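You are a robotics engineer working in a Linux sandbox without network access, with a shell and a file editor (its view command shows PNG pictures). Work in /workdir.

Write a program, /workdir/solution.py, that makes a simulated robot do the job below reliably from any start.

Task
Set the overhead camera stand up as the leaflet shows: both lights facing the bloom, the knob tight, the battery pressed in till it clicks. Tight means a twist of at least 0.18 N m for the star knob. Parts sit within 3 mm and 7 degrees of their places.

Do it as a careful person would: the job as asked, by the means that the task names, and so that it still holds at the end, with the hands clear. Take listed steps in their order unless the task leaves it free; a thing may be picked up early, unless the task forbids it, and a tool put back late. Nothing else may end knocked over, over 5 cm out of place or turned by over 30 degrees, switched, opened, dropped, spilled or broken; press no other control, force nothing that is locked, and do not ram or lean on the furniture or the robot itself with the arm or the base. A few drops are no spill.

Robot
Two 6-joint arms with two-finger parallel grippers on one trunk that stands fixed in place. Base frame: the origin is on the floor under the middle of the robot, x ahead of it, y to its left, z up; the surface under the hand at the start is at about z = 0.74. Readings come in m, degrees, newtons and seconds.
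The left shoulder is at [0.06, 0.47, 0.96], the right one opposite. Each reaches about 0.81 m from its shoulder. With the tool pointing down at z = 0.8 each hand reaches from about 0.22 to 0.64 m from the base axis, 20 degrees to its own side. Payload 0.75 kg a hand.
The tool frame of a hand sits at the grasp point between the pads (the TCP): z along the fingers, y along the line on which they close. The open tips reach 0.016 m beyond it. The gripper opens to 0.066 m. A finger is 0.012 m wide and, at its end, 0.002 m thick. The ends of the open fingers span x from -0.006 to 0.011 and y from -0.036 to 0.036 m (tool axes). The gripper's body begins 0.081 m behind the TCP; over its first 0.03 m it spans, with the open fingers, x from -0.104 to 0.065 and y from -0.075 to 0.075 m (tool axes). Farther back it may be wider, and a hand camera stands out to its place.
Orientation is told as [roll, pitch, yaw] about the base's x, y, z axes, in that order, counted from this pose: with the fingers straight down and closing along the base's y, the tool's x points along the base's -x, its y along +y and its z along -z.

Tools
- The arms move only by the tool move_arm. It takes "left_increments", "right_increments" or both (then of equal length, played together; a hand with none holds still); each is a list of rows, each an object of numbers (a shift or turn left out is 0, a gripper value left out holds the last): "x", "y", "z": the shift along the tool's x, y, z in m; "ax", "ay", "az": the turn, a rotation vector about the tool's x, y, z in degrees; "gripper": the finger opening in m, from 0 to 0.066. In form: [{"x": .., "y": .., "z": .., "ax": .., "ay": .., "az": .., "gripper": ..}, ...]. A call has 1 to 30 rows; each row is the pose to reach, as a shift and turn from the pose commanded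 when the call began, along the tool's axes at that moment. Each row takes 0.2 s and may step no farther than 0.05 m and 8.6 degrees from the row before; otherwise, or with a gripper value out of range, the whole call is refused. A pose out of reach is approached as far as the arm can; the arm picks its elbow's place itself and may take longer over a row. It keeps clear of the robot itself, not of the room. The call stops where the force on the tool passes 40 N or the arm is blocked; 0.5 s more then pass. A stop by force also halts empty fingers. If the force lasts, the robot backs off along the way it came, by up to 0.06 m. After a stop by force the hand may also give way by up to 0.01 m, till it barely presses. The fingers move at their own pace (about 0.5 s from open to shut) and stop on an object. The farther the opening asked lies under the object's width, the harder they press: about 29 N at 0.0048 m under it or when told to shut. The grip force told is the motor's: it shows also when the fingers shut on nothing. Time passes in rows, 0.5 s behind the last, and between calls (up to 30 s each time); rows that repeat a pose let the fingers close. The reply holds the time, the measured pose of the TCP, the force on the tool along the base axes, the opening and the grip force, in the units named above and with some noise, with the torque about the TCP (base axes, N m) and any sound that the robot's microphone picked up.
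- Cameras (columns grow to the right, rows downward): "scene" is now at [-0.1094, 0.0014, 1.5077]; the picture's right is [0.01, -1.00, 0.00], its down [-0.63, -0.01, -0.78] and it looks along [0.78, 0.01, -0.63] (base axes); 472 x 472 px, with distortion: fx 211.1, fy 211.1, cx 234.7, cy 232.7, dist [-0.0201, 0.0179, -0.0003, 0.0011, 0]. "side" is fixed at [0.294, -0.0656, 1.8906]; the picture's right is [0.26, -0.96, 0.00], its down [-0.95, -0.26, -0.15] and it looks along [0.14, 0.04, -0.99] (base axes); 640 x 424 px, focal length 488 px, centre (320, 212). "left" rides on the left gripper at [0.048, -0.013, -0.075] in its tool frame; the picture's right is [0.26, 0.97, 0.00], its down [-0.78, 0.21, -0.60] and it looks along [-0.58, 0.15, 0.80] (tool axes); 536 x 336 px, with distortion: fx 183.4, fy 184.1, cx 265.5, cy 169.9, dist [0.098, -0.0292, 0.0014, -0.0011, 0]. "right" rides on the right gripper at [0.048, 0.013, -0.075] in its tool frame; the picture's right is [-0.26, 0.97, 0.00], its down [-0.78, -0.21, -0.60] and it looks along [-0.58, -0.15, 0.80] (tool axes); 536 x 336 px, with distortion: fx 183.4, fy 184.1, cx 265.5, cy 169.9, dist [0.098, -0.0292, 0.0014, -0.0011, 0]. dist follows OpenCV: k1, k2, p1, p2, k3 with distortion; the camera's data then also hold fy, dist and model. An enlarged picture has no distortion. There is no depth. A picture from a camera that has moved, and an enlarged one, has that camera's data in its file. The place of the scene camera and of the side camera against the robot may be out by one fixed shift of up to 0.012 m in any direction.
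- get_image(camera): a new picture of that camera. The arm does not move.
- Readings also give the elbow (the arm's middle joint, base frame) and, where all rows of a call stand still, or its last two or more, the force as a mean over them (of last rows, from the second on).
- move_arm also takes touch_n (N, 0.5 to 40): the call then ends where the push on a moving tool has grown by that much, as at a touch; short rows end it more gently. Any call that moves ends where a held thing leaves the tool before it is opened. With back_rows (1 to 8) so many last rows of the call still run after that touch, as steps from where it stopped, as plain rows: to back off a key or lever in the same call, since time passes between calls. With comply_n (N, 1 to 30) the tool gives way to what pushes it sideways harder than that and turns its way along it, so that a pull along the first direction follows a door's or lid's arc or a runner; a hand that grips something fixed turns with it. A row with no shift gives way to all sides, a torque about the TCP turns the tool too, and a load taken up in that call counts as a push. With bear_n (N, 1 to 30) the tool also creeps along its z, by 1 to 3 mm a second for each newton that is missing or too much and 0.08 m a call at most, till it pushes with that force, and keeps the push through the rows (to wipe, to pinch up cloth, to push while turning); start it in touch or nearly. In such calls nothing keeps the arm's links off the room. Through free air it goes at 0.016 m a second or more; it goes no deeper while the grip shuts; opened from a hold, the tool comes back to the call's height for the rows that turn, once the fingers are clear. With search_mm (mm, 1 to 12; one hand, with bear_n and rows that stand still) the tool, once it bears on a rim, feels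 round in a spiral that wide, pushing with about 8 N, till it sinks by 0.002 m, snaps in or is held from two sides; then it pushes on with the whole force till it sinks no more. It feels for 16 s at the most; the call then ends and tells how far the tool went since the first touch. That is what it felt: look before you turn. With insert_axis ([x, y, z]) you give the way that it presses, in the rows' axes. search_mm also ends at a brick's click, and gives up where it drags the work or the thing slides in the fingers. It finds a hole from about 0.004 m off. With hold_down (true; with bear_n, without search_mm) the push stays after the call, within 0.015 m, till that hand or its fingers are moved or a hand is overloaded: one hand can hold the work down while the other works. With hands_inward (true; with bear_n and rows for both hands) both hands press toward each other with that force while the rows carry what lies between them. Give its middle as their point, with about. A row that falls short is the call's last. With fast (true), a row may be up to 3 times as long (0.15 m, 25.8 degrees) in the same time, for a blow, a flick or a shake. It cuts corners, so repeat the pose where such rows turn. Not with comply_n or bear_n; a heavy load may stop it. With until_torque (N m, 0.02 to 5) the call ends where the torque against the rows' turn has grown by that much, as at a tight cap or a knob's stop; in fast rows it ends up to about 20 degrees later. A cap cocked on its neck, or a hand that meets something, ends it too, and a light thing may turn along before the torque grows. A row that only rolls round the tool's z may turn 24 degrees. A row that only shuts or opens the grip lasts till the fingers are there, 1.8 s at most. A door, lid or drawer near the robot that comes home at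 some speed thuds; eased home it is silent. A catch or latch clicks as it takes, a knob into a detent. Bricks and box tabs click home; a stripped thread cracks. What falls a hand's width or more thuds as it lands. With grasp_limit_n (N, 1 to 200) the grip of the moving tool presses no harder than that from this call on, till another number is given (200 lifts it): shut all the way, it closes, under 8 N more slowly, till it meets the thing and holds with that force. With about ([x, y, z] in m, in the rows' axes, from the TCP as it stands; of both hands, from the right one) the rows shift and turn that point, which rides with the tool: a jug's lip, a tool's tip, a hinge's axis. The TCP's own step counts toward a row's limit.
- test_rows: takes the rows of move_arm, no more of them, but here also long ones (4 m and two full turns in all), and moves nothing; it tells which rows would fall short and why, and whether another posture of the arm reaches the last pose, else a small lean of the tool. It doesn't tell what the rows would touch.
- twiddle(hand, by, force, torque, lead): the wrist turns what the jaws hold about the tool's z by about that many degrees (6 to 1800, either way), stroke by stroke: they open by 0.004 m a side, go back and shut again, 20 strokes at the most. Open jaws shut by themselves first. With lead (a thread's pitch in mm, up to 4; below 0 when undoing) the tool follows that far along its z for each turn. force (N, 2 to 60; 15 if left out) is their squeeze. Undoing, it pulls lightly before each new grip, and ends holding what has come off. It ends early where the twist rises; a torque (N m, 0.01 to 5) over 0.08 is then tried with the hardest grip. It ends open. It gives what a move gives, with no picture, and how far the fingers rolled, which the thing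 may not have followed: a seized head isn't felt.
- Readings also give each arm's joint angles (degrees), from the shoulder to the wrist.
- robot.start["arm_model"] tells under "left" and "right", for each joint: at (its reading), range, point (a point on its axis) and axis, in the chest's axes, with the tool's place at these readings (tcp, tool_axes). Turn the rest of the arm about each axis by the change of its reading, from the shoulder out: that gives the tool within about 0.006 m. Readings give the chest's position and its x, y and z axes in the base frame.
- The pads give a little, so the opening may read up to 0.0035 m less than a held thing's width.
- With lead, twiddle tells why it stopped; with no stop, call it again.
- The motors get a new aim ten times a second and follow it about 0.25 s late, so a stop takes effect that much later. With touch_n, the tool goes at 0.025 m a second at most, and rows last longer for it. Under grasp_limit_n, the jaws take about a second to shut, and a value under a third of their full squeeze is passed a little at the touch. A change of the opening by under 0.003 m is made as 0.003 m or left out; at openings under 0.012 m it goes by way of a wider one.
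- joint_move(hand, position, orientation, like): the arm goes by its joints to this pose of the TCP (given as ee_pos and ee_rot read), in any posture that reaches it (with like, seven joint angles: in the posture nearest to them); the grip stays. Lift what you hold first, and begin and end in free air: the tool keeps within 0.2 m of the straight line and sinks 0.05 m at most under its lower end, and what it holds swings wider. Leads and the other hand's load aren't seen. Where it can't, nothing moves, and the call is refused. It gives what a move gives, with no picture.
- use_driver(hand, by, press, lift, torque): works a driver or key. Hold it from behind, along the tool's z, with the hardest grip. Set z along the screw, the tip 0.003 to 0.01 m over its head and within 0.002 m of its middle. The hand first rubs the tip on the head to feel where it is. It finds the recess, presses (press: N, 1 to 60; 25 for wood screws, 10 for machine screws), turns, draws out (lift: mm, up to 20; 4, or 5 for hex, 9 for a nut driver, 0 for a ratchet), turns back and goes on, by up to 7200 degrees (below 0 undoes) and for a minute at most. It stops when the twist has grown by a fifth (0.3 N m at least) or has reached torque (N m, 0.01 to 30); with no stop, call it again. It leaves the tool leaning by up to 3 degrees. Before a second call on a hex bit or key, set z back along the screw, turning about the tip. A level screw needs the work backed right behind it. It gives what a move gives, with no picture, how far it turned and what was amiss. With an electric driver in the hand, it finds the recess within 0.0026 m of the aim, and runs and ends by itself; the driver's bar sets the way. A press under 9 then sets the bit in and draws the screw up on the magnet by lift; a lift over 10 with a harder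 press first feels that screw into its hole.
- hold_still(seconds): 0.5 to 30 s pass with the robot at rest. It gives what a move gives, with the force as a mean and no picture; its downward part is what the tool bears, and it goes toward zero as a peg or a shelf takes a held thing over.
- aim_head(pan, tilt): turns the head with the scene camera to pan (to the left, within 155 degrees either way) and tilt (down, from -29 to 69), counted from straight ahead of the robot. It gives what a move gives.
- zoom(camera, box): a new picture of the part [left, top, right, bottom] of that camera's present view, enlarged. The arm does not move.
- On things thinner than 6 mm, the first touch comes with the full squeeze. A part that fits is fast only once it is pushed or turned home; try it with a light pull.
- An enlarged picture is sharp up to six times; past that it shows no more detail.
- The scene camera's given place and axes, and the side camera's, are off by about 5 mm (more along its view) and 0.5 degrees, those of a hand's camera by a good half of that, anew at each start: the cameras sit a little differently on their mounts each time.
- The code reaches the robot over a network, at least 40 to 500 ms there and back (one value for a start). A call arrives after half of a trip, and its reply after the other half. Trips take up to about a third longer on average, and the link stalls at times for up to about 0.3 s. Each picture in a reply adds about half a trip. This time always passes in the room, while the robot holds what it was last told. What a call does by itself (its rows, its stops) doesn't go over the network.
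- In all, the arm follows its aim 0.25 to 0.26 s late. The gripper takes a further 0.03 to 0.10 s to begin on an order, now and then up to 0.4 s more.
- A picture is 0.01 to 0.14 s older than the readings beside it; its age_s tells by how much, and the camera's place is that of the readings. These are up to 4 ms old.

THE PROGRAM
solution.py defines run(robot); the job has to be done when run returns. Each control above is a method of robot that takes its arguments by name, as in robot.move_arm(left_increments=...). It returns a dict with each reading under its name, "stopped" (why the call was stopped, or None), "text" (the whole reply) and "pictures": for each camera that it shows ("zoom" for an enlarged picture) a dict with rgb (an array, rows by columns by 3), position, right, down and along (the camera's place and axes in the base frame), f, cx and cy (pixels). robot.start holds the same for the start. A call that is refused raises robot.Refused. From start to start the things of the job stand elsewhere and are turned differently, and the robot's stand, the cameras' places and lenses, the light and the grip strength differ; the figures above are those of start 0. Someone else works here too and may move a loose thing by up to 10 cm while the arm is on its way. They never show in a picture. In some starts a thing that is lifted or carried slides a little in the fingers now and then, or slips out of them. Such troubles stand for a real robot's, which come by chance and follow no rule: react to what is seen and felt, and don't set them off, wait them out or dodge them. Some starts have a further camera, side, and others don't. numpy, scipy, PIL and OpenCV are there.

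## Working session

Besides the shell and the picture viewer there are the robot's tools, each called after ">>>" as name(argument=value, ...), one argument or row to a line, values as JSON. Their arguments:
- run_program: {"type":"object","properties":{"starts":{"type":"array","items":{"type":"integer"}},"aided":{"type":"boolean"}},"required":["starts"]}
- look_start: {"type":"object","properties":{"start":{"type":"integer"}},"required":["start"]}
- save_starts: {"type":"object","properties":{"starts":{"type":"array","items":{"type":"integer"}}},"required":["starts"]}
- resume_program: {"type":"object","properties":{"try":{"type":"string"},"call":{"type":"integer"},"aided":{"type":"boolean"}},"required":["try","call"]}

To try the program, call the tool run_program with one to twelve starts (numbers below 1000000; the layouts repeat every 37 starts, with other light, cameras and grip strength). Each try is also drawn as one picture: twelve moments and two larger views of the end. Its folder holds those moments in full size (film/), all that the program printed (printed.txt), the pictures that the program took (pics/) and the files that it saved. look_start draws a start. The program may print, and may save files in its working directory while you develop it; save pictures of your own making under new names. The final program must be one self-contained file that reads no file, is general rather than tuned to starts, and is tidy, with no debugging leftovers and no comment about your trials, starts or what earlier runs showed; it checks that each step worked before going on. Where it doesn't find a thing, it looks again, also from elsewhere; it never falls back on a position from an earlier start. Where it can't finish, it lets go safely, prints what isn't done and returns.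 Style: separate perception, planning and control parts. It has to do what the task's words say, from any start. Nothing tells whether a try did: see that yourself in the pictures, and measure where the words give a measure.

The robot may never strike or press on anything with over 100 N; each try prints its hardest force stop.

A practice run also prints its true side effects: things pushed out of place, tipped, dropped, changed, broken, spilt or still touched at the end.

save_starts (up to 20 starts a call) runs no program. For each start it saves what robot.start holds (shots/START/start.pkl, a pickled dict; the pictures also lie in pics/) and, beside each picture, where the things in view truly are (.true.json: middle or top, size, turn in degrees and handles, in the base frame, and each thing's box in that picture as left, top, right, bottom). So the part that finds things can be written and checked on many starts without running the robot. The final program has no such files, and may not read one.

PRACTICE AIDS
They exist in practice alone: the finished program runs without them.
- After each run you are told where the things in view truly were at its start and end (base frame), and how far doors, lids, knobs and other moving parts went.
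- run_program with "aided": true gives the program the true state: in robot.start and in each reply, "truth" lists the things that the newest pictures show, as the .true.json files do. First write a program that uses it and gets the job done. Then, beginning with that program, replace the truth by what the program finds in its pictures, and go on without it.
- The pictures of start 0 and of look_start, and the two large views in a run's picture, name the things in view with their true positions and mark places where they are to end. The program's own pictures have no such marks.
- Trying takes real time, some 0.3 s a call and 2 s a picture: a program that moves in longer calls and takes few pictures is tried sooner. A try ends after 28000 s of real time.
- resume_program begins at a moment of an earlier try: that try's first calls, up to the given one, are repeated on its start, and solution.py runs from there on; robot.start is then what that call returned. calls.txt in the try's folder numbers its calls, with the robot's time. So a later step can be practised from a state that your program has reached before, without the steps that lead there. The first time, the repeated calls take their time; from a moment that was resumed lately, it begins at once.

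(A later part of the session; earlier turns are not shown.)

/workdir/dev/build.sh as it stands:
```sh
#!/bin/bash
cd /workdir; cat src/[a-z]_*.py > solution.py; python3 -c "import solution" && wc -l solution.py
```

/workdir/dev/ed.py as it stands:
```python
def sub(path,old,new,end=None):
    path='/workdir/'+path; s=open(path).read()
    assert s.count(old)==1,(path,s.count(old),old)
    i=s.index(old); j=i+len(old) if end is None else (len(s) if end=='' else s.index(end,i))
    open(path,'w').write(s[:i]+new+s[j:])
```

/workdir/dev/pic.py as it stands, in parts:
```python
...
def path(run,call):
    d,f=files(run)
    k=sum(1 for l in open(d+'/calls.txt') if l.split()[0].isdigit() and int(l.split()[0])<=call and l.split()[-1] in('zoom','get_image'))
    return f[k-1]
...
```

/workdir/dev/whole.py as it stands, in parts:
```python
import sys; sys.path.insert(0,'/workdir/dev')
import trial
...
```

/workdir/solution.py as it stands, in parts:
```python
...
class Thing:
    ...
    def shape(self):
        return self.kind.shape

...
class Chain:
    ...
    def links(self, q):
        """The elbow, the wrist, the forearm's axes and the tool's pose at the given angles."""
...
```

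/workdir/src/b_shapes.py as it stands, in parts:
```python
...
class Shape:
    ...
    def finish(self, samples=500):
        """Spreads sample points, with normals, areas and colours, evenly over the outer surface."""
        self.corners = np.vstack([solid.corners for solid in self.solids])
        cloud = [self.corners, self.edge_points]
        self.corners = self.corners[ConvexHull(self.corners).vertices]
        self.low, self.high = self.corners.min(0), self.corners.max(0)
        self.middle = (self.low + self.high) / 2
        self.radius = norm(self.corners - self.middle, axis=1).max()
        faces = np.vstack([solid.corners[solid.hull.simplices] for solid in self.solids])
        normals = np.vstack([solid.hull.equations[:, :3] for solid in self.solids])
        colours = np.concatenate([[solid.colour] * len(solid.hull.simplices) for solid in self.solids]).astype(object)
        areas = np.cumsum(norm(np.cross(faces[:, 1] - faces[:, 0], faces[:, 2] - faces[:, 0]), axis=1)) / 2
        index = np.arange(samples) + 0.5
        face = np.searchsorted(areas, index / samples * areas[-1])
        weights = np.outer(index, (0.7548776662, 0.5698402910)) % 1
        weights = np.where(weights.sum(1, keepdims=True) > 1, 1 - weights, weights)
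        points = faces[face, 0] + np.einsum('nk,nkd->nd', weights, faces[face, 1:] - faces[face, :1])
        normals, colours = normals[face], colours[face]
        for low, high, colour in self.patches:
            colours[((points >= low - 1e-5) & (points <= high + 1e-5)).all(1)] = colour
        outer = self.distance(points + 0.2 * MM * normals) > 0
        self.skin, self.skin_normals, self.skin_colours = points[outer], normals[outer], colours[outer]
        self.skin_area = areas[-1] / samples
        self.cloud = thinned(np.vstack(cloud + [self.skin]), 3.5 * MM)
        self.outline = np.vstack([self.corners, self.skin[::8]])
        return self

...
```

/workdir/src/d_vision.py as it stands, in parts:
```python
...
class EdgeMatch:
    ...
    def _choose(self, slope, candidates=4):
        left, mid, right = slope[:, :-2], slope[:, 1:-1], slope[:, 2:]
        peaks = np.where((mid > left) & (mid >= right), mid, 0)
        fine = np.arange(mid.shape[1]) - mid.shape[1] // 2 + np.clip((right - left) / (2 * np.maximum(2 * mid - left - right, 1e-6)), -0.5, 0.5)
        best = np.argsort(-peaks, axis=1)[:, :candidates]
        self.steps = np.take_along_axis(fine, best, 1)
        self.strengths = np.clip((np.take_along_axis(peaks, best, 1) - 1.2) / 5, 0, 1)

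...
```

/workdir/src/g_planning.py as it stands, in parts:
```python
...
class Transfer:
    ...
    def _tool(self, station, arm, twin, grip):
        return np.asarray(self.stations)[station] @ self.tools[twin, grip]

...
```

```bash
cd /workdir; cat src/g_planning.py
```

```text
# ======================================================================================================================
# Planning: free space, routes and lookouts
# ======================================================================================================================

def block(xs, ys, zs):
    return Shape(400).lofted([(z, xs, ys) for z in zs]).finish(10), np.eye(4)


TABLE_TOP = block((150, 1200), (-1000, 1000), (600, TABLE / MM))
PLATFORM = block((-400, 188), (-620, 620), (775, 835))
PEDESTAL = Shape(30).cylinder(200, (830, 1050), 'dark').finish(40)
WALL = block((-400, 1200), (-200, 10), (600, 1600))[0]
LOOK_TURNS = np.array([swing(EZ, way) @ rz(roll) for way in directions(240) if way[2] < -0.15 for roll in np.arange(12) * np.pi / 6])
TRAVEL = np.array([0.5, 0.5, 0.4, 0.2, 0.25, 0.15])     # about how many metres a radian of each joint moves the hand


class Room:
    """Finds where an arm can be and how it gets there without touching anything."""

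    MARGIN = 25 * MM

    def __init__(self, bench, arms):
        self.bench, self.arms, self.random = bench, arms, np.random.default_rng(0)

    def fixtures(self):
        fixtures = [TABLE_TOP, PLATFORM] + [(PEDESTAL, frame(p=arm.chain.shoulder * (1, 1, 0))) for arm in self.arms.values()]
        if self.bench.wall is not None:
            fixtures.append((WALL, frame(p=self.bench.wall * EY)))
        return fixtures + ([(self.bench.leaflet, np.eye(4))] if self.bench.leaflet else [])

    def obstacles(self, arm, but=()):
        return self.fixtures() + self.bench.bodies([arm.load, *but]) + arm.partner.chain.bodies(arm.partner.q, arm.partner.gap)

    def route(self, arm, goal):
        """The corners of a path in joint space to the goal, or None. Near its ends it may pass as close to things as they do."""
        obstacles = self.obstacles(arm)
        gap = functools.partial(self._gap, arm, obstacles)
        ends = [(arm.chain.tool(q), gap(q)) for q in (arm.q, goal)]

        def free(a, b):
            count = int(np.abs(b - a) @ TRAVEL / 0.03) + 2
            for i in self.random.permutation(count):
                q = a + (b - a) * (i + 1) / count
                needs = [room - 3 * MM + 0.12 * norm(offset(pose, arm.chain.tool(q)) * (1, 1, 1, 0.1, 0.1, 0.1)) for pose, room in ends]
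                if not arm.chain.allows(q, 8 * DEG) or gap(q) < min(self.MARGIN, *needs):
                    return False
            return True

        nodes, known = np.array([arm.q, goal]), {}
        for extra in self._waypoints(arm, goal):
            nodes = np.vstack([nodes, *(q for q in extra if q is not None and free(q, q))])
            while True:
                lengths = norm((nodes[:, None] - nodes) * TRAVEL, axis=2) + 0.05
                for leg, passable in known.items():
                    lengths[leg] = lengths[leg[::-1]] = lengths[leg] * passable
                following = dijkstra(lengths, indices=1, return_predecessors=True)[1]
                if following[0] < 0:
                    break
                path = [0]
                while path[-1] != 1:
                    leg = tuple(sorted((path[-1], following[path[-1]])))
                    if leg not in known:
                        known[leg] = free(*nodes[list(leg)])
                    if not known[leg]:
                        break
                    path.append(following[path[-1]])
                else:
                    return nodes[path[1:]]
        return None

    @staticmethod
    def _gap(arm, obstacles, q):
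        return clearance(arm.bodies(q, max(arm.gap, arm.opening)), obstacles)

    def _waypoints(self, arm, goal):
        """Ever wilder sets of joint angles for a route to go by."""
        yield []
        chain, lift = arm.chain, np.eye(6)[1] * DEG
        ends = [chain.tool(q) for q in (arm.q, goal)]
        yield ([arm.rest] + [q - raised * lift for q in (arm.q, goal) for raised in (7, 15, 28, 45)]
               + [chain.solve(pose) for end in ends for pose in (backed(end, 0.04), backed(end, 0.09), moved(end, 0.07 * EZ))])
        for scatter in (8, 15, 30):
            blends = arm.q + np.clip(self.random.uniform(-0.4, 1.4, (14, 1)), 0, 1) * (goal - arm.q)
            yield blends - self.random.uniform(0, 50, (14, 1)) * lift + self.random.normal(0, scatter * DEG, (14, 6))

    def lookout(self, arm, points, distance, taste, keep_off=(), but=()):
        """A route to where the hand's camera sees the points, or None. Taste rates joint angles and sight lines."""
        middle = points.mean(0)
        poses = frames(LOOK_TURNS, middle - LOOK_TURNS @ (0.008, 0, distance))
        angles, eyes = arm.chain.solve_all(poses), (poses @ arm.chain.mount)[:, :3, 3]
        costs = np.nan_to_num(arm.chain.strain(angles) + taste(angles, unit(eyes - middle)), nan=np.inf, posinf=np.inf)
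        obstacles, screens = self.obstacles(arm) + list(keep_off), self.obstacles(arm, but)[1:]
        for _ in range(3):
            best = (np.inf, None)
            for i in np.argsort(costs):
                if costs[i] >= best[0]:
                    break
                if self._gap(arm, obstacles, angles[i]) > 20 * MM:
                    best = min(best, (costs[i] + 3 * hidden_by(screens, eyes[i], points).mean(), i), key=lambda entry: entry[0])
                else:
                    costs[i] = np.inf
            if best[1] is None:
                break
            route = self.route(arm, angles[best[1]])
            if route is not None:
                return route
            costs[norm((angles - angles[best[1]]) * TRAVEL, axis=1) < 0.2] = np.inf
        return None


# ======================================================================================================================
# Planning: how to grip a part, and where to put it down and grip it anew if one grip will not do
# ======================================================================================================================

APPROACH, LIFT = 50 * MM, 25 * MM
NOWHERE = np.zeros((0, 3))
ABOUT_HAND = hand_with(0.03).corners


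@dataclass
class Grip:
    tool: np.ndarray            # in the part's frame
    width: float
    cost: float = 0.0


@functools.cache
def grips_of(kind):
    """All the grips that the pinches of a kind of part allow."""
    grips = []
    for pinch in kind.pinches:
        first = EY if pinch.axis[2] else -EZ
        for turn, depth, across in itertools.product(np.arange(48) * np.pi / 24, pinch.depths, (pinch.axis, -pinch.axis)):
            along = rot(turn * pinch.axis) @ first
            pad = FINGERTIP * (not kind.screwed, 1, 1) - depth * MM * EZ
            tool = frame(np.stack([np.cross(across, along), across, along], 1), np.array(pinch.point) * MM) @ frame(p=-pad)
            if clearance([(hand_with((pinch.width + 3) * MM), tool)], [(kind.shape, np.eye(4))]) > 0.3 * MM:
                grips.append(Grip(tool, pinch.width * MM, pinch.cost + 0.5 * (depth < pinch.depths[0])))
    return grips


@dataclass
class Move:
    """One carry of a part: the arm and its grip, and the part's pose and the fingers' opening at either end."""
    arm: 'Arm'
    grip: Grip
    start: np.ndarray
    opening: float
    end: np.ndarray
    end_opening: float
    last: bool
    cost: float


class Transfer:
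    """Plans the carries that bring a part to a goal or, without one, to any free spot. Its stations are poses of the part;
    a link joins a station to an arm and a grip. Links are checked for room only when a plan would use them."""

    CARRY = 3.0

    def __init__(self, room, part, goal=None, keep_off=NOWHERE, ignore=(), shun=()):
        self.room, self.part, self.kind, self.goal, self.keep_off = room, part, part.kind, goal, keep_off
        self.arms, self.twins, self.grips = list(room.arms.values()), part.kind.twins(24), list(grips_of(part.kind))
        self.obstacles = room.fixtures() + room.bench.bodies([part, *ignore])
        self.holder = next((arm for arm in self.arms if arm.load is part), None)
        if self.holder:
            self.grips.append(Grip(inv(self.holder.held), self.holder.gap))
        self.tools = self.twins[:, None] @ np.array([grip.tool for grip in self.grips])
        self.stations, self.links, self.families, self.openings = [], np.zeros((0, 4), int), np.zeros(0, int), {}
        self.costs, self.surcharges = np.zeros((2, 0))
        if self.holder:
            self._link(0, [[0, self.arms.index(self.holder), 0, len(self.grips) - 1]], [0])
            self.stations.append(part.pose)
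            self.openings[0] = 0
        else:
            height = room.bench.heights(part.shape, part.pose[None])[0]
            self._add([moved(self.kind.levelled(part.pose), -height * (abs(height) < 4 * MM) * EZ)])
        for hand, tool in shun:
            alike = np.einsum('nij,ij->n', self._tool(*self.links.T)[:, :3, 1:3], tool[:3, 1:3]) > 1.95
            self.costs += alike * (self.links[:, 1] == HANDS.index(hand))
        if goal is not None:
            self._add([goal])

    def plan(self, rests=()):
        """The first carry of the best plan, or None. The part may be put down in its steady ways, or in the given ones."""
        move = self._search(2 * self.CARRY + 1) if self.goal is not None else None
        if move is None:
            for poses in self._resting_poses(rests or self.kind.rests):
                self._add(poses)
            move = self._search(30)
        return move

    def _tool(self, station, arm, twin, grip):
        return np.asarray(self.stations)[station] @ self.tools[twin, grip]

    def _add(self, poses):
        """Adds stations that differ only by a level shift and turn, with all their links that are within reach."""
        final = self.goal is not None and len(self.stations) == 1
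        usable = np.array([(tools[:, 2, :3] @ ABOUT_HAND.T).min(1) + tools[:, 2, 3] > TABLE for tools in poses[0] @ self.tools])
        if final and self.kind.screwed:
            usable &= (self.tools[..., 2, 2] < -0.997) & (np.array([grip.width for grip in self.grips]) > 27 * MM)
        twins, grips = np.nonzero(usable)
        station, twin, grip = np.repeat(np.arange(len(poses)), len(twins)), np.tile(twins, len(poses)), np.tile(grips, len(poses))
        tools = np.asarray(poses)[station] @ self.tools[twin, grip]
        costs = 0.5 * np.array([entry.cost for entry in self.grips])[grip] + 1.2 * (1 + tools[:, 2, 2])
        if self.stations and not final:
            costs += 20 * (apply(poses[0], self.kind.shape.middle)[2] - TABLE)
        for i, arm in enumerate(self.arms):
            angles = arm.chain.solve_all(tools)
            strain = arm.chain.strain(angles)
            if final and self.kind.screwed:
                strain[~((angles[:, 5] < -95 * DEG) & (angles[:, 2] > 35 * DEG))] = np.inf
            links = np.c_[station + len(self.stations), np.full(len(tools), i), twin, grip]
            self._link(len(self.stations), links[strain < 9], (costs + strain)[strain < 9])
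        self.stations += list(poses)

    def _link(self, group, links, costs):
        """Adds links. Those of one arm and grip to a group of stations are a family, and are likely to be cramped alike."""
        families = np.dot(links, (0, 1, 2, 2 * len(self.twins))) + group * 2 * len(self.twins) * len(self.grips)
        self.links, self.families = np.vstack([self.links, links]), np.r_[self.families, families]
        self.costs, self.surcharges = np.r_[self.costs, costs], np.r_[self.surcharges, np.zeros(len(links))]

    def _resting_poses(self, rests):
        """For each way of lying and each height of the ground, poses of the part at some free spots."""
        bench, shape = self.room.bench, self.kind.shape
        taken = cKDTree(np.vstack([bench.clutter([self.part]), self.keep_off[:, :2]]))
        grid = np.array(list(itertools.product(np.arange(0.24, 0.66, 0.015), np.arange(-0.6, 0.6, 0.015), [TABLE])))
        merit = np.minimum(np.minimum(taken.query(grid[:, :2])[0], bench.inside(grid) - 0.02), shape.radius + 0.035)
        merit -= 0.04 * np.abs(np.min([norm((grid - arm.chain.shoulder)[:, :2], axis=1) for arm in self.arms], axis=0) - 0.42)
        merit -= 0.02 * norm(grid - self.part.middle, axis=1)
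        spots = []
        while len(spots) < 16 and merit.max() > 0:
            spots.append(grid[merit.argmax()])
            merit[norm(grid - spots[-1], axis=1) < 0.09] = 0
        spots = np.reshape(spots, (-1, 3))
        for rest, ground in itertools.product(rests, np.unique(bench.ground(spots))):
            lying = swing(rest, EZ)
            turns = np.arange(1 if abs(rest[2]) > 0.99 and not self.kind.folds else 12) * np.pi / 6
            rise = EZ * (ground - TABLE - ((shape.corners - shape.middle) @ lying[2]).min())
            poses = np.array([frame(rz(turn) @ lying, spot + rise) @ frame(p=-shape.middle)
                              for spot in spots[bench.ground(spots) == ground] for turn in turns])
            poses = poses[taken.query(apply_all(poses, shape.outline)[..., :2])[0].min(1) > 10 * MM]
            if len(poses):
                yield poses

    def _search(self, limit):
        count = len(self.grips)
        station, holds = self.links[:, 0], self.links[:, 1] * count + self.links[:, 3]
        for _ in range(1500):
            costs, remaining = self.costs + self.surcharges, np.full(len(self.stations), np.inf)
            remaining[slice(1, None) if self.goal is None else 1] = 0
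            for _ in range(1 if self.goal is None or len(self.stations) == 2 else 4):
                puts, holding = costs + np.where(station > 0, remaining[station], np.inf), np.full(2 * count, np.inf)
                np.minimum.at(holding, holds, puts)
                picks = costs + holding[holds] + self.CARRY
                np.minimum.at(remaining, station, picks)
            if not remaining[0] < limit:
                return None
            chain, here = [], 0
            while remaining[here] > 0:
                pick = np.where(station == here, picks, np.inf).argmin()
                chain += [pick, np.where(holds == holds[pick], puts, np.inf).argmin()]
                here = station[chain[-1]]
            if all(self._check(link) for link in chain):
                (_, arm, twin, grip), (end, _, end_twin, _) = self.links[chain[:2]]
                return Move(self.arms[arm], self.grips[grip], self.stations[0] @ self.twins[twin], self.openings[chain[0]],
                            self.stations[end] @ self.twins[end_twin], self.openings[chain[1]], len(chain) == 2, remaining[0])
        return None

    def _check(self, link):
        """Charges a link and its family for how cramped the hand is as it comes and goes; says if that was expected."""
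        if link in self.openings:
            return True
        station, arm, _, grip = self.links[link]
        chain, tool, width = self.arms[arm].chain, self._tool(*self.links[link]), self.grips[grip].width
        part, lift = self.stations[station], self.kind.entry + LIFT
        poses = [tool, backed(tool, 0.02), backed(tool, APPROACH), moved(tool, lift / 2 * EZ), moved(tool, lift * EZ)]
        angles = chain.solve_all(np.array(poses), 3 * DEG)
        cost, self.openings[link] = np.inf, 0
        if np.ptp(angles, axis=0).max() < 50 * DEG and all(clearance(chain.bodies(q, width), self.obstacles) > 0 for q in angles[3:]):
            for spare, price in ((14 * MM, 0), (8 * MM, 0.2)):
                opening, least = min(width + spare, OPEN), Shape.NEAR
                for q in angles[:3]:
                    if least > 0:
                        least = min(least, clearance(chain.bodies(q, opening), self.obstacles + [(self.kind.shape, part)]))
                if least > 0.3 * MM and price + ramp(least, 4 * MM, 0) < cost:
                    cost, self.openings[link] = price + ramp(least, 4 * MM, 0), opening
                if cost < 0.2:
                    break
        expected, family = self.surcharges[link], self.families == self.families[link]
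        family[list(self.openings)] = False
        self.surcharges[family], self.surcharges[link] = min(cost, expected + 1), cost
        return cost < expected + 0.1


def plan_shove(room, part):
    """For a part that is too hemmed in to be gripped: an arm, the tool's pose just over it, and a shift into the open."""
    bench, skin = room.bench, apply(part.pose, part.shape.skin)
    if np.ptp(skin[:, 2]) > 0.035 or any(part.kind.gap(part.pose, place)[0] < 6 * MM for place in bench.holders(part.name)):
        raise Setback(f'there is no way to grip the {part.name}')
    taken = cKDTree(bench.clutter([part]))

    def merit(shift):
        gaps = [np.minimum(taken.query((skin + share * shift)[:, :2])[0], 0.03).mean() for share in (0.5, 1)]
        reach = min(norm((part.middle + shift - arm.chain.shoulder)[:2]) for arm in room.arms.values())
        return sum(gaps) - 0.1 * abs(reach - 0.42) + min(bench.inside(part.middle + shift) - 0.05, 0)

    shift = max((0.028 * rz(turn)[:, 0] for turn in np.arange(24) * np.pi / 12), key=merit)
    spot = skin[(norm((skin - part.middle)[:, :2], axis=1) - 0.5 * skin[:, 2]).argmin()] + 3 * MM * EZ
    tools = frames(LOOK_TURNS, spot - LOOK_TURNS @ FINGERTIP)
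    obstacles, choices = room.fixtures() + bench.bodies([part]), []
    for arm in room.arms.values():
        angles = np.stack([arm.chain.solve_all(poses) for poses in (backed(tools, APPROACH), tools, moved(tools, shift))], 1)
        costs = arm.chain.strain(angles[:, 1]) + 3 * (1 + tools[:, 2, 2])
        choices += [(costs[i], arm, tools[i], angles[i]) for i in np.flatnonzero(np.ptp(angles, axis=1).max(1) < 40 * DEG)]
    for _, arm, tool, angles in sorted(choices, key=lambda choice: choice[0]):
        if all(clearance(arm.chain.bodies(q, 0), obstacles) > 4 * MM for q in angles):
            return arm, tool, shift
    raise Setback(f'neither hand can get at the {part.name}')


# ======================================================================================================================
# Planning: sliding the base to where both arms can work on it from above
# ======================================================================================================================

PLATE = KINDS['base'].shape.solids[0].corners.max(0)[:2]


def plate_distance(poses, points):
    """How far the nearest of the points is from the base's plate at each of the poses."""
    local = (points[None, :, :2] - poses[:, None, :2, 3]) @ poses[:, :2, :2]
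    return (np.abs(local) - PLATE).max(2).min(1)


def footprints(things):
    return thinned(np.vstack([apply(thing.pose, thing.shape.cloud) for thing in things]) * (1, 1, 0), 0.012)


def awkwardness(poses, room):
    """How ill the base would stand at each of the poses: 1 for each place on it that is too far away by its leeway."""
    cost = 0
    for hand, place, reach, leeway in (('left', (0, 65), 0.528, 0.008), ('left', (0, 121), 0.55, 0.02), ('left', (0, -40), 0.6, 0.02),
                                       *(('right', (x, -40), 0.55 if x else 0.54, 0.02) for x in (-96, 0, 96))):
        points = apply_all(poses, np.array([[*place, 0]]) * MM)[:, 0]
        excess = np.maximum(norm((points - room.arms[hand].chain.shoulder)[:, :2], axis=1) - reach, 0.26 - points[:, 0])
        cost = cost + (np.maximum(excess, 0) / leeway) ** 2
    overhang = room.bench.front - 0.01 - apply_all(poses, KINDS['base'].shape.corners)[..., 0].min(1)
    return cost + (np.maximum(overhang, 0) / 0.015) ** 2


def plan_slide(room, fixed, slack):
    """Poses for the base to go through to a handy place, keeping off the fixed things, if that gains more than the slack."""
    base = room.bench['base']
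    axes = (np.arange(-20, 21) * 0.01, np.arange(-16, 17) * 0.01, np.arange(36) * np.pi / 18)
    middle = np.round((np.array([0.46, 0]) - base.pose[:2, 3]) / 0.01).astype(int)
    x, y, turn = (a.ravel() for a in np.meshgrid(*axes, indexing='ij'))
    poses = frames(Rotation.from_rotvec(np.outer(turn + heading(base.pose), EZ)).as_matrix(),
                   base.pose[:3, 3] + np.c_[x + middle[0] * 0.01, y + middle[1] * 0.01, 0 * x])
    points = footprints(fixed)
    gaps = np.concatenate([plate_distance(chunk, points) for chunk in np.array_split(poses, 100)])
    tolls = 1 + 4 * ramp(gaps, 0.035, 0) ** 2 + 40 * ramp(gaps, 0.008, -0.01) + 40 * (poses[:, 0, 3] < room.bench.front + 0.09)
    index, edges = np.arange(len(poses)).reshape([len(axis) for axis in axes]), []
    for step in itertools.product((-1, 0, 1), repeat=3):
        ahead = np.roll(index, step, (0, 1, 2)).ravel()
        near = (np.abs(x - x[ahead]) < 0.02) & (np.abs(y - y[ahead]) < 0.02)
        edges.append((index.ravel()[near], ahead[near], 0.02 * norm(np.multiply(step, (1, 1, 2))) * tolls[ahead[near]]))
    rows, columns, lengths = map(np.concatenate, zip(*edges))
    start = (norm(poses[:, :2, 3] - base.pose[:2, 3], axis=1) + turn).argmin()
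    distances, previous = dijkstra(sparse.csr_matrix((lengths, (rows, columns))), indices=start, return_predecessors=True)
    costs = awkwardness(poses, room) + 2 * ramp(gaps, 0.04, 0) ** 2
    path = [(costs + 0.3 * distances).argmin()]
    if costs[start] < costs[path[0]] + slack:
        return poses[[start]]
    while path[-1] != start:
        path.append(previous[path[-1]])
    return poses[path[::-1]]


def drag_path(start, goal, grip, count):
    """The tool's poses as it drags the base, and how far it turns ahead of it because the torque prises the fingers apart."""
    step, gyration, tools, leads = offset(start, goal), 0.135, [start @ grip.tool], []
    for i in range(count):
        pose = nudged(start, step * i / (count - 1))
        socket = apply(pose @ grip.tool, FINGERTIP)
        moment = gyration ** 2 * step[5] - np.cross(socket - pose[:3, 3], step[:3])[2]
        leads.append(9 * DEG * moment / gyration / norm([step[0], step[1], gyration * step[5]]))
        tools.append(frame(rz(leads[-1]), socket) @ moved(pose @ grip.tool, -socket))
    return np.array(tools), np.abs(leads).max()


def plan_drag(room, path, fixed):
    """An arm, its grip on one of the base's sockets, and a pose on the path to which that grip can take the base straight."""
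    base, points = room.bench['base'], footprints(fixed)
    riding = [base, *room.bench.riders(base)]
    around, aboard = room.fixtures() + room.bench.bodies(riding), [(thing.shape, thing.pose) for thing in riding]
    grips = grips_of(base.kind)
    for count in range(len(path), 1, -1):
        step = offset(base.pose, path[count - 1])
        poses = np.array([nudged(base.pose, step * part) for part in np.linspace(0, 1, 7)])
        tight = plate_distance(poses, points).min() < min(plate_distance(path[:count], points).min() - 4 * MM, 0.02)
        if count > 2 and (norm(step[:3]) > 0.15 or abs(step[5]) > 52 * DEG or tight):
            continue
        choices = []
        for arm, grip in itertools.product(room.arms.values(), grips):
            tools, lead = drag_path(base.pose, poses[-1], grip, 7)
            angles = arm.chain.solve_all(np.array([backed(tools[0], APPROACH), *tools, backed(tools[-1], APPROACH)]))
            if np.abs(np.diff(angles, axis=0)).max() < 40 * DEG:
                slip = np.abs(np.cross(EZ, tools[4, :3, 1]) @ (tools[-1, :3, 3] - tools[0, :3, 3])) * (5 + 40 * lead)
                choices.append((arm.chain.strain(angles).max() + grip.cost + 2 * (1 + tools[0, 2, 2]) + slip, arm, grip, angles))
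        for _, arm, grip, angles in sorted(choices, key=lambda choice: choice[0]):
            hands = [arm.chain.bodies(q, grip.width + 16 * MM) for q in angles]
            if clearance(hands[0] + hands[1], aboard) > 2 * MM and all(clearance(hand, around) > 6 * MM for hand in hands):
                return arm, grip, path[count - 1]
    raise Setback('neither hand can take hold of the base')
```

```bash
cd /workdir; cat > /tmp/e.py <<'EOF'
import sys; sys.path.insert(0,'/workdir/dev')
from ed import sub
sub('src/g_planning.py','''    def _tool(self, station, arm, twin, grip):
        return''','''    def _tool(self, links):
        station, _, twin, grip = links.T
        return''')
sub('src/g_planning.py','self._tool(*self.links.T)','self._tool(self.links)')
sub('src/g_planning.py','self._tool(*self.links[link])','self._tool(self.links[link])')
sub('src/b_shapes.py','''        self.skin_area = areas[-1] / samples
''','')
sub('src/d_vision.py','''        fine = np.arange(mid.shape[1]) - mid.shape[1] // 2 + np.clip((right - left) / (2 * np.maximum(2 * mid - left - right, 1e-6)), -0.5, 0.5)
''','''        fraction = np.clip((right - left) / (2 * np.maximum(2 * mid - left - right, 1e-6)), -0.5, 0.5)
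        fine = np.arange(mid.shape[1]) - mid.shape[1] // 2 + fraction
''')
EOF
python3 /tmp/e.py; dev/build.sh; python3 dev/unused.py; cat src/b_shapes.py; cp solution.py dev/final_v1.py
```

```text
2824 solution.py
longest 138 0
['"""What is known of a sort of part. Its z runs up from its foot as it sits in the finished stand."""', 'scatter, so two joints do the aiming, with a run-up from above, and then the shoulder alone does the', '"""Places the column by the loose boom, which shows far better: it runs from its socket through the ']


# ======================================================================================================================
# Shapes: convex solids and the lines that show on them (built from dimensions in mm)
# ======================================================================================================================

SIGHT_LINES = directions(120)


class Solid:
    """A convex body with one colour."""

    def __init__(self, corners, colour):
        self.corners, self.colour = np.asarray(corners, float), colour
        self.hull = ConvexHull(self.corners)
        planes = self.hull.equations
        self.planes = planes[np.unique(planes.round(6), axis=0, return_index=True)[1]]
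        self.middle = (self.corners.min(0) + self.corners.max(0)) / 2
        self.radius = norm(self.corners - self.middle, axis=1).max()

    def distance(self, points):
        """Negative inside; outside, never more than the true distance."""
        return (points @ self.planes[:, :3].T + self.planes[:, 3]).max(-1)

    def hides(self, eye, points, slack):
        """Which of the points cannot be seen from the eye, with the solid shrunk by the slack."""
        at_eye = self.planes[:, :3] @ eye + self.planes[:, 3] + slack
        at_point = points @ self.planes[:, :3].T + self.planes[:, 3] + slack
        rate = at_point - at_eye
        crossing = -at_eye / np.where(np.abs(rate) < 1e-12, 1e-12, rate)
        enter = np.where(rate < 0, crossing, 0).max(1)
        leave = np.where(rate >= 0, crossing, 1).min(1)
        return np.maximum(enter, 0) < np.minimum(leave, 1)


class Shape:
    """A rigid thing: solids, sharp edges, round flanks whose outline depends on the view, and coloured patches."""

    NEAR = 30 * MM

    def __init__(self, spacing=2.0):
        self.spacing, self.soft = spacing * MM, None
        self.ragged = None      # for a thing of which only the outline is known: how uneven that is, by colour
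        self.solids, self.flanks, self.bulges, self.patches = [], [], [], []
        self.edge_points, self.edge_tangents = np.zeros((0, 3)), np.zeros((0, 3))

    def _edge(self, points, tangents):
        self.edge_points = np.vstack([self.edge_points, points])
        self.edge_tangents = np.vstack([self.edge_tangents, np.broadcast_to(tangents, points.shape)])
        return self

    def _fractions(self, length, least):
        count = max(least, int(round(length / self.spacing)))
        return (np.arange(count)[:, None] + 0.5) / count

    def line(self, a, b):
        a, b = np.array(a) * MM, np.array(b) * MM
        return self._edge(a + self._fractions(norm(b - a), 2) * (b - a), unit(b - a))

    def loop(self, corners):
        for a, b in zip(corners, np.roll(corners, -1, axis=0)):
            self.line(a, b)
        return self

    def rectangle(self, size, z, at=(0, 0)):
        signs = ((1, 1), (-1, 1), (-1, -1), (1, -1))
        return self.loop([(at[0] + i * size[0] / 2, at[1] + j * size[1] / 2, z) for i, j in signs])

    def circle(self, diameter, z, at=(0, 0)):
        a = 2 * np.pi * self._fractions(np.pi * diameter * MM, 12)
        out = np.hstack([np.cos(a), np.sin(a), 0 * a])
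        return self._edge((out * diameter / 2 + (*at, z)) * MM, np.cross(EZ, out))

    def prism(self, outline, heights, colour, foot=True, lean=0):
        low, high = ([(x + shift, y, z) for x, y in outline] for z, shift in zip(heights, (0, lean)))
        self.solids.append(Solid(np.array(low + high) * MM, colour))
        for a, b in zip(low, high):
            self.line(a, b)
        return self.loop(high).loop(low) if foot else self.loop(high)

    def lofted(self, sections, colour='dark'):
        """A convex body through rectangular sections, each given as (z, x range, y range)."""
        rings = [[(xs[i], ys[j], z) for i, j in ((0, 0), (0, 1), (1, 1), (1, 0))] for z, xs, ys in sections]
        self.solids.append(Solid(np.vstack(rings) * MM, colour))
        for ring, following in zip(rings, rings[1:]):
            for a, b in zip(ring, following):
                self.line(a, b)
        return self.loop(rings[0]).loop(rings[-1])

    def box(self, size, heights, colour, at=(0, 0), foot=True):
        signs = ((1, 1), (-1, 1), (-1, -1), (1, -1))
        return self.prism([(at[0] + i * size[0] / 2, at[1] + j * size[1] / 2) for i, j in signs], heights, colour, foot)

    def turned(self, profile, colour, at=(0, 0), rims=(0, -1)):
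        """A convex body of revolution about z from (diameter, z) pairs; rims says which of them show as circles."""
        a = np.arange(20) * np.pi / 10
        self.solids.append(Solid([np.array([at[0] + d / 2 * np.cos(t), at[1] + d / 2 * np.sin(t), z]) * MM
                                  for d, z in profile for t in a], colour))
        for (d0, z0), (d1, z1) in zip(profile, profile[1:]):
            self.flanks.append(np.array([*at, d0 / 2, z0, d1 / 2, z1]) * MM)
        for i in rims:
            self.circle(*profile[i], at)
        for trio in zip(profile, profile[1:], profile[2:]):
            self.bulges.append(np.array(trio) * (MM / 2, MM))
        return self

    def cylinder(self, diameter, heights, colour, at=(0, 0), rims=(0, -1)):
        return self.turned([(diameter, z) for z in heights], colour, at, rims)

    def lobed(self, count, depth, profile, colour, rounding=6):
        """A wavy body about z from (mean radius, z) pairs, the first two of which bound its upright flank."""
        a = np.arange(4 * count) * np.pi / (2 * count)
        out = np.c_[np.cos(a), np.sin(a)]
        rings = [np.c_[out * (radius + depth * np.cos(count * a))[:, None], np.full(len(a), z)] for radius, z in profile]
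        self.solids.append(Solid(np.vstack(rings) * MM, colour))
        for lobe in out[::4] * (profile[0][0] + depth - rounding):
            self.flanks.append(np.array([*lobe, rounding, profile[0][1], rounding, profile[1][1]]) * MM)
        for ring in rings:
            self.loop(ring)
        return self

    def soft_box(self, size, heights, radius, colour):
        """A box with rounded edges: only its outline is sharp."""
        half = np.array([size[0] / 2, size[1] / 2, (heights[1] - heights[0]) / 2]) - radius
        middle = np.array([0, 0, np.mean(heights)])
        signs = np.array(list(itertools.product((-1, 1), repeat=3)))
        bulges = np.vstack([np.eye(3), unit(1 - np.eye(3))])
        self.solids.append(Solid([(middle + s * (half + radius * b)) * MM for s in signs for b in bulges], colour))
        self.soft = (middle * MM, half * MM, radius * MM)
        return self

    def patch(self, low, high, colour):
        """The surface within this box has a colour of its own."""
        self.patches.append((np.array(low) * MM, np.array(high) * MM, colour))
        return self

    def edges(self, eye):
        """Points and directions of all lines that may show from the eye (given in the shape's frame)."""
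        points, tangents = [self.edge_points], [self.edge_tangents]
        for x, y, r0, z0, r1, z1 in self.flanks:
            away = np.hypot(eye[0] - x, eye[1] - y)
            cosine = (r0 + (r1 - r0) * (eye[2] - z0) / (z1 - z0)) / max(away, 1e-9)
            for side in (-1, 1) if abs(cosine) < 1 else ():
                a = np.arctan2(eye[1] - y, eye[0] - x) + side * np.arccos(cosine)
                low, high = (np.array([x + r * np.cos(a), y + r * np.sin(a), z]) for r, z in ((r0, z0), (r1, z1)))
                points.append(low + self._fractions(norm(high - low), 1) * (high - low))
                tangents.append(np.broadcast_to(unit(high - low), points[-1].shape))
        for trio in self.bulges:
            a = 2 * np.pi * self._fractions(2 * np.pi * trio[1, 0], 12)
            out = np.hstack([np.cos(a), np.sin(a), 0 * a])
            ring = out * trio[1, 0] + trio[1, 1] * EZ
            below, above = (((eye - ring) * (out * rise - EZ * widening)).sum(1) > 0 for widening, rise in np.diff(trio, axis=0))
            points.append(ring[below != above])
            tangents.append(np.cross(EZ, out[below != above]))
        if self.soft:
            middle, half, radius = self.soft
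            for axis, i, j in itertools.product(range(3), (-1, 1), (-1, 1)):
                along, corner = np.eye(3)[axis], np.roll([0, i, j], axis)
                centre = middle + corner * half
                out = unit(np.cross(along, eye - centre))
                out = out * np.sign(out @ corner)
                if (out * corner).min() >= 0:
                    points.append(centre + radius * out + (2 * self._fractions(2 * half[axis], 2) - 1) * half * along)
                    tangents.append(np.broadcast_to(along, points[-1].shape))
        return np.vstack(points), np.vstack(tangents)

    def hides(self, eye, points, slack=0.15 * MM):
        hidden = np.zeros(len(points), bool)
        rays = points - eye
        lengths = np.maximum((rays * rays).sum(1), 1e-12)
        for solid in self.solids:
            reach = np.clip(rays @ (solid.middle - eye) / lengths, 0, 1)
            near = ~hidden & (norm(eye + reach[:, None] * rays - solid.middle, axis=1) < solid.radius)
            if near.any():
                hidden[near] = solid.hides(eye, points[near], slack)
        return hidden

    def distance(self, points):
        return np.min([solid.distance(points) for solid in self.solids], axis=0)

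    def nearest(self, points):
        """The least distance to any of the points, or NEAR if they are all farther off."""
        points = points[((points > self.low - self.NEAR) & (points < self.high + self.NEAR)).all(1)]
        return min(self.distance(points).min(), self.NEAR) if len(points) else self.NEAR

    def finish(self, samples=500):
        """Spreads sample points, with normals, areas and colours, evenly over the outer surface."""
        self.corners = np.vstack([solid.corners for solid in self.solids])
        cloud = [self.corners, self.edge_points]
        self.corners = self.corners[ConvexHull(self.corners).vertices]
        self.low, self.high = self.corners.min(0), self.corners.max(0)
        self.middle = (self.low + self.high) / 2
        self.radius = norm(self.corners - self.middle, axis=1).max()
        faces = np.vstack([solid.corners[solid.hull.simplices] for solid in self.solids])
        normals = np.vstack([solid.hull.equations[:, :3] for solid in self.solids])
        colours = np.concatenate([[solid.colour] * len(solid.hull.simplices) for solid in self.solids]).astype(object)
        areas = np.cumsum(norm(np.cross(faces[:, 1] - faces[:, 0], faces[:, 2] - faces[:, 0]), axis=1)) / 2
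        index = np.arange(samples) + 0.5
        face = np.searchsorted(areas, index / samples * areas[-1])
        weights = np.outer(index, (0.7548776662, 0.5698402910)) % 1
        weights = np.where(weights.sum(1, keepdims=True) > 1, 1 - weights, weights)
        points = faces[face, 0] + np.einsum('nk,nkd->nd', weights, faces[face, 1:] - faces[face, :1])
        normals, colours = normals[face], colours[face]
        for low, high, colour in self.patches:
            colours[((points >= low - 1e-5) & (points <= high + 1e-5)).all(1)] = colour
        outer = self.distance(points + 0.2 * MM * normals) > 0
        self.skin, self.skin_normals, self.skin_colours = points[outer], normals[outer], colours[outer]
        self.cloud = thinned(np.vstack(cloud + [self.skin]), 3.5 * MM)
        self.outline = np.vstack([self.corners, self.skin[::8]])
        return self

    def exposure(self):
        """For each of the sight lines, which points of the skin are not covered by another of the solids."""
        lifted = self.skin + 0.3 * MM * self.skin_normals
        return np.array([~self.hides(self.middle + line, lifted) | (self.skin_normals @ line < 0.1) for line in SIGHT_LINES])


def hidden_by(bodies, eye, points):
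    """Which of the points are covered by one of the (shape, pose) pairs."""
    hidden = np.zeros(len(points), bool)
    for shape, pose in bodies:
        back = inv(pose)
        hidden[~hidden] = shape.hides(apply(back, eye), apply(back, points[~hidden]))
    return hidden


def clearance(bodies, obstacles):
    """The least gap between two lists of (shape, pose) pairs, up to Shape.NEAR; negative where they overlap."""
    least = Shape.NEAR
    for (a, pose_a), (b, pose_b) in itertools.product(bodies, obstacles):
        middle = (apply(pose_a, a.middle) - pose_b[:3, 3]) @ pose_b[:3, :3]
        if norm(middle - np.clip(middle, b.low, b.high)) < a.radius + least:
            between = inv(pose_b) @ pose_a
            least = min(least, b.nearest(apply(between, a.cloud)), a.nearest(apply(inv(between), b.cloud)))
    return least
```

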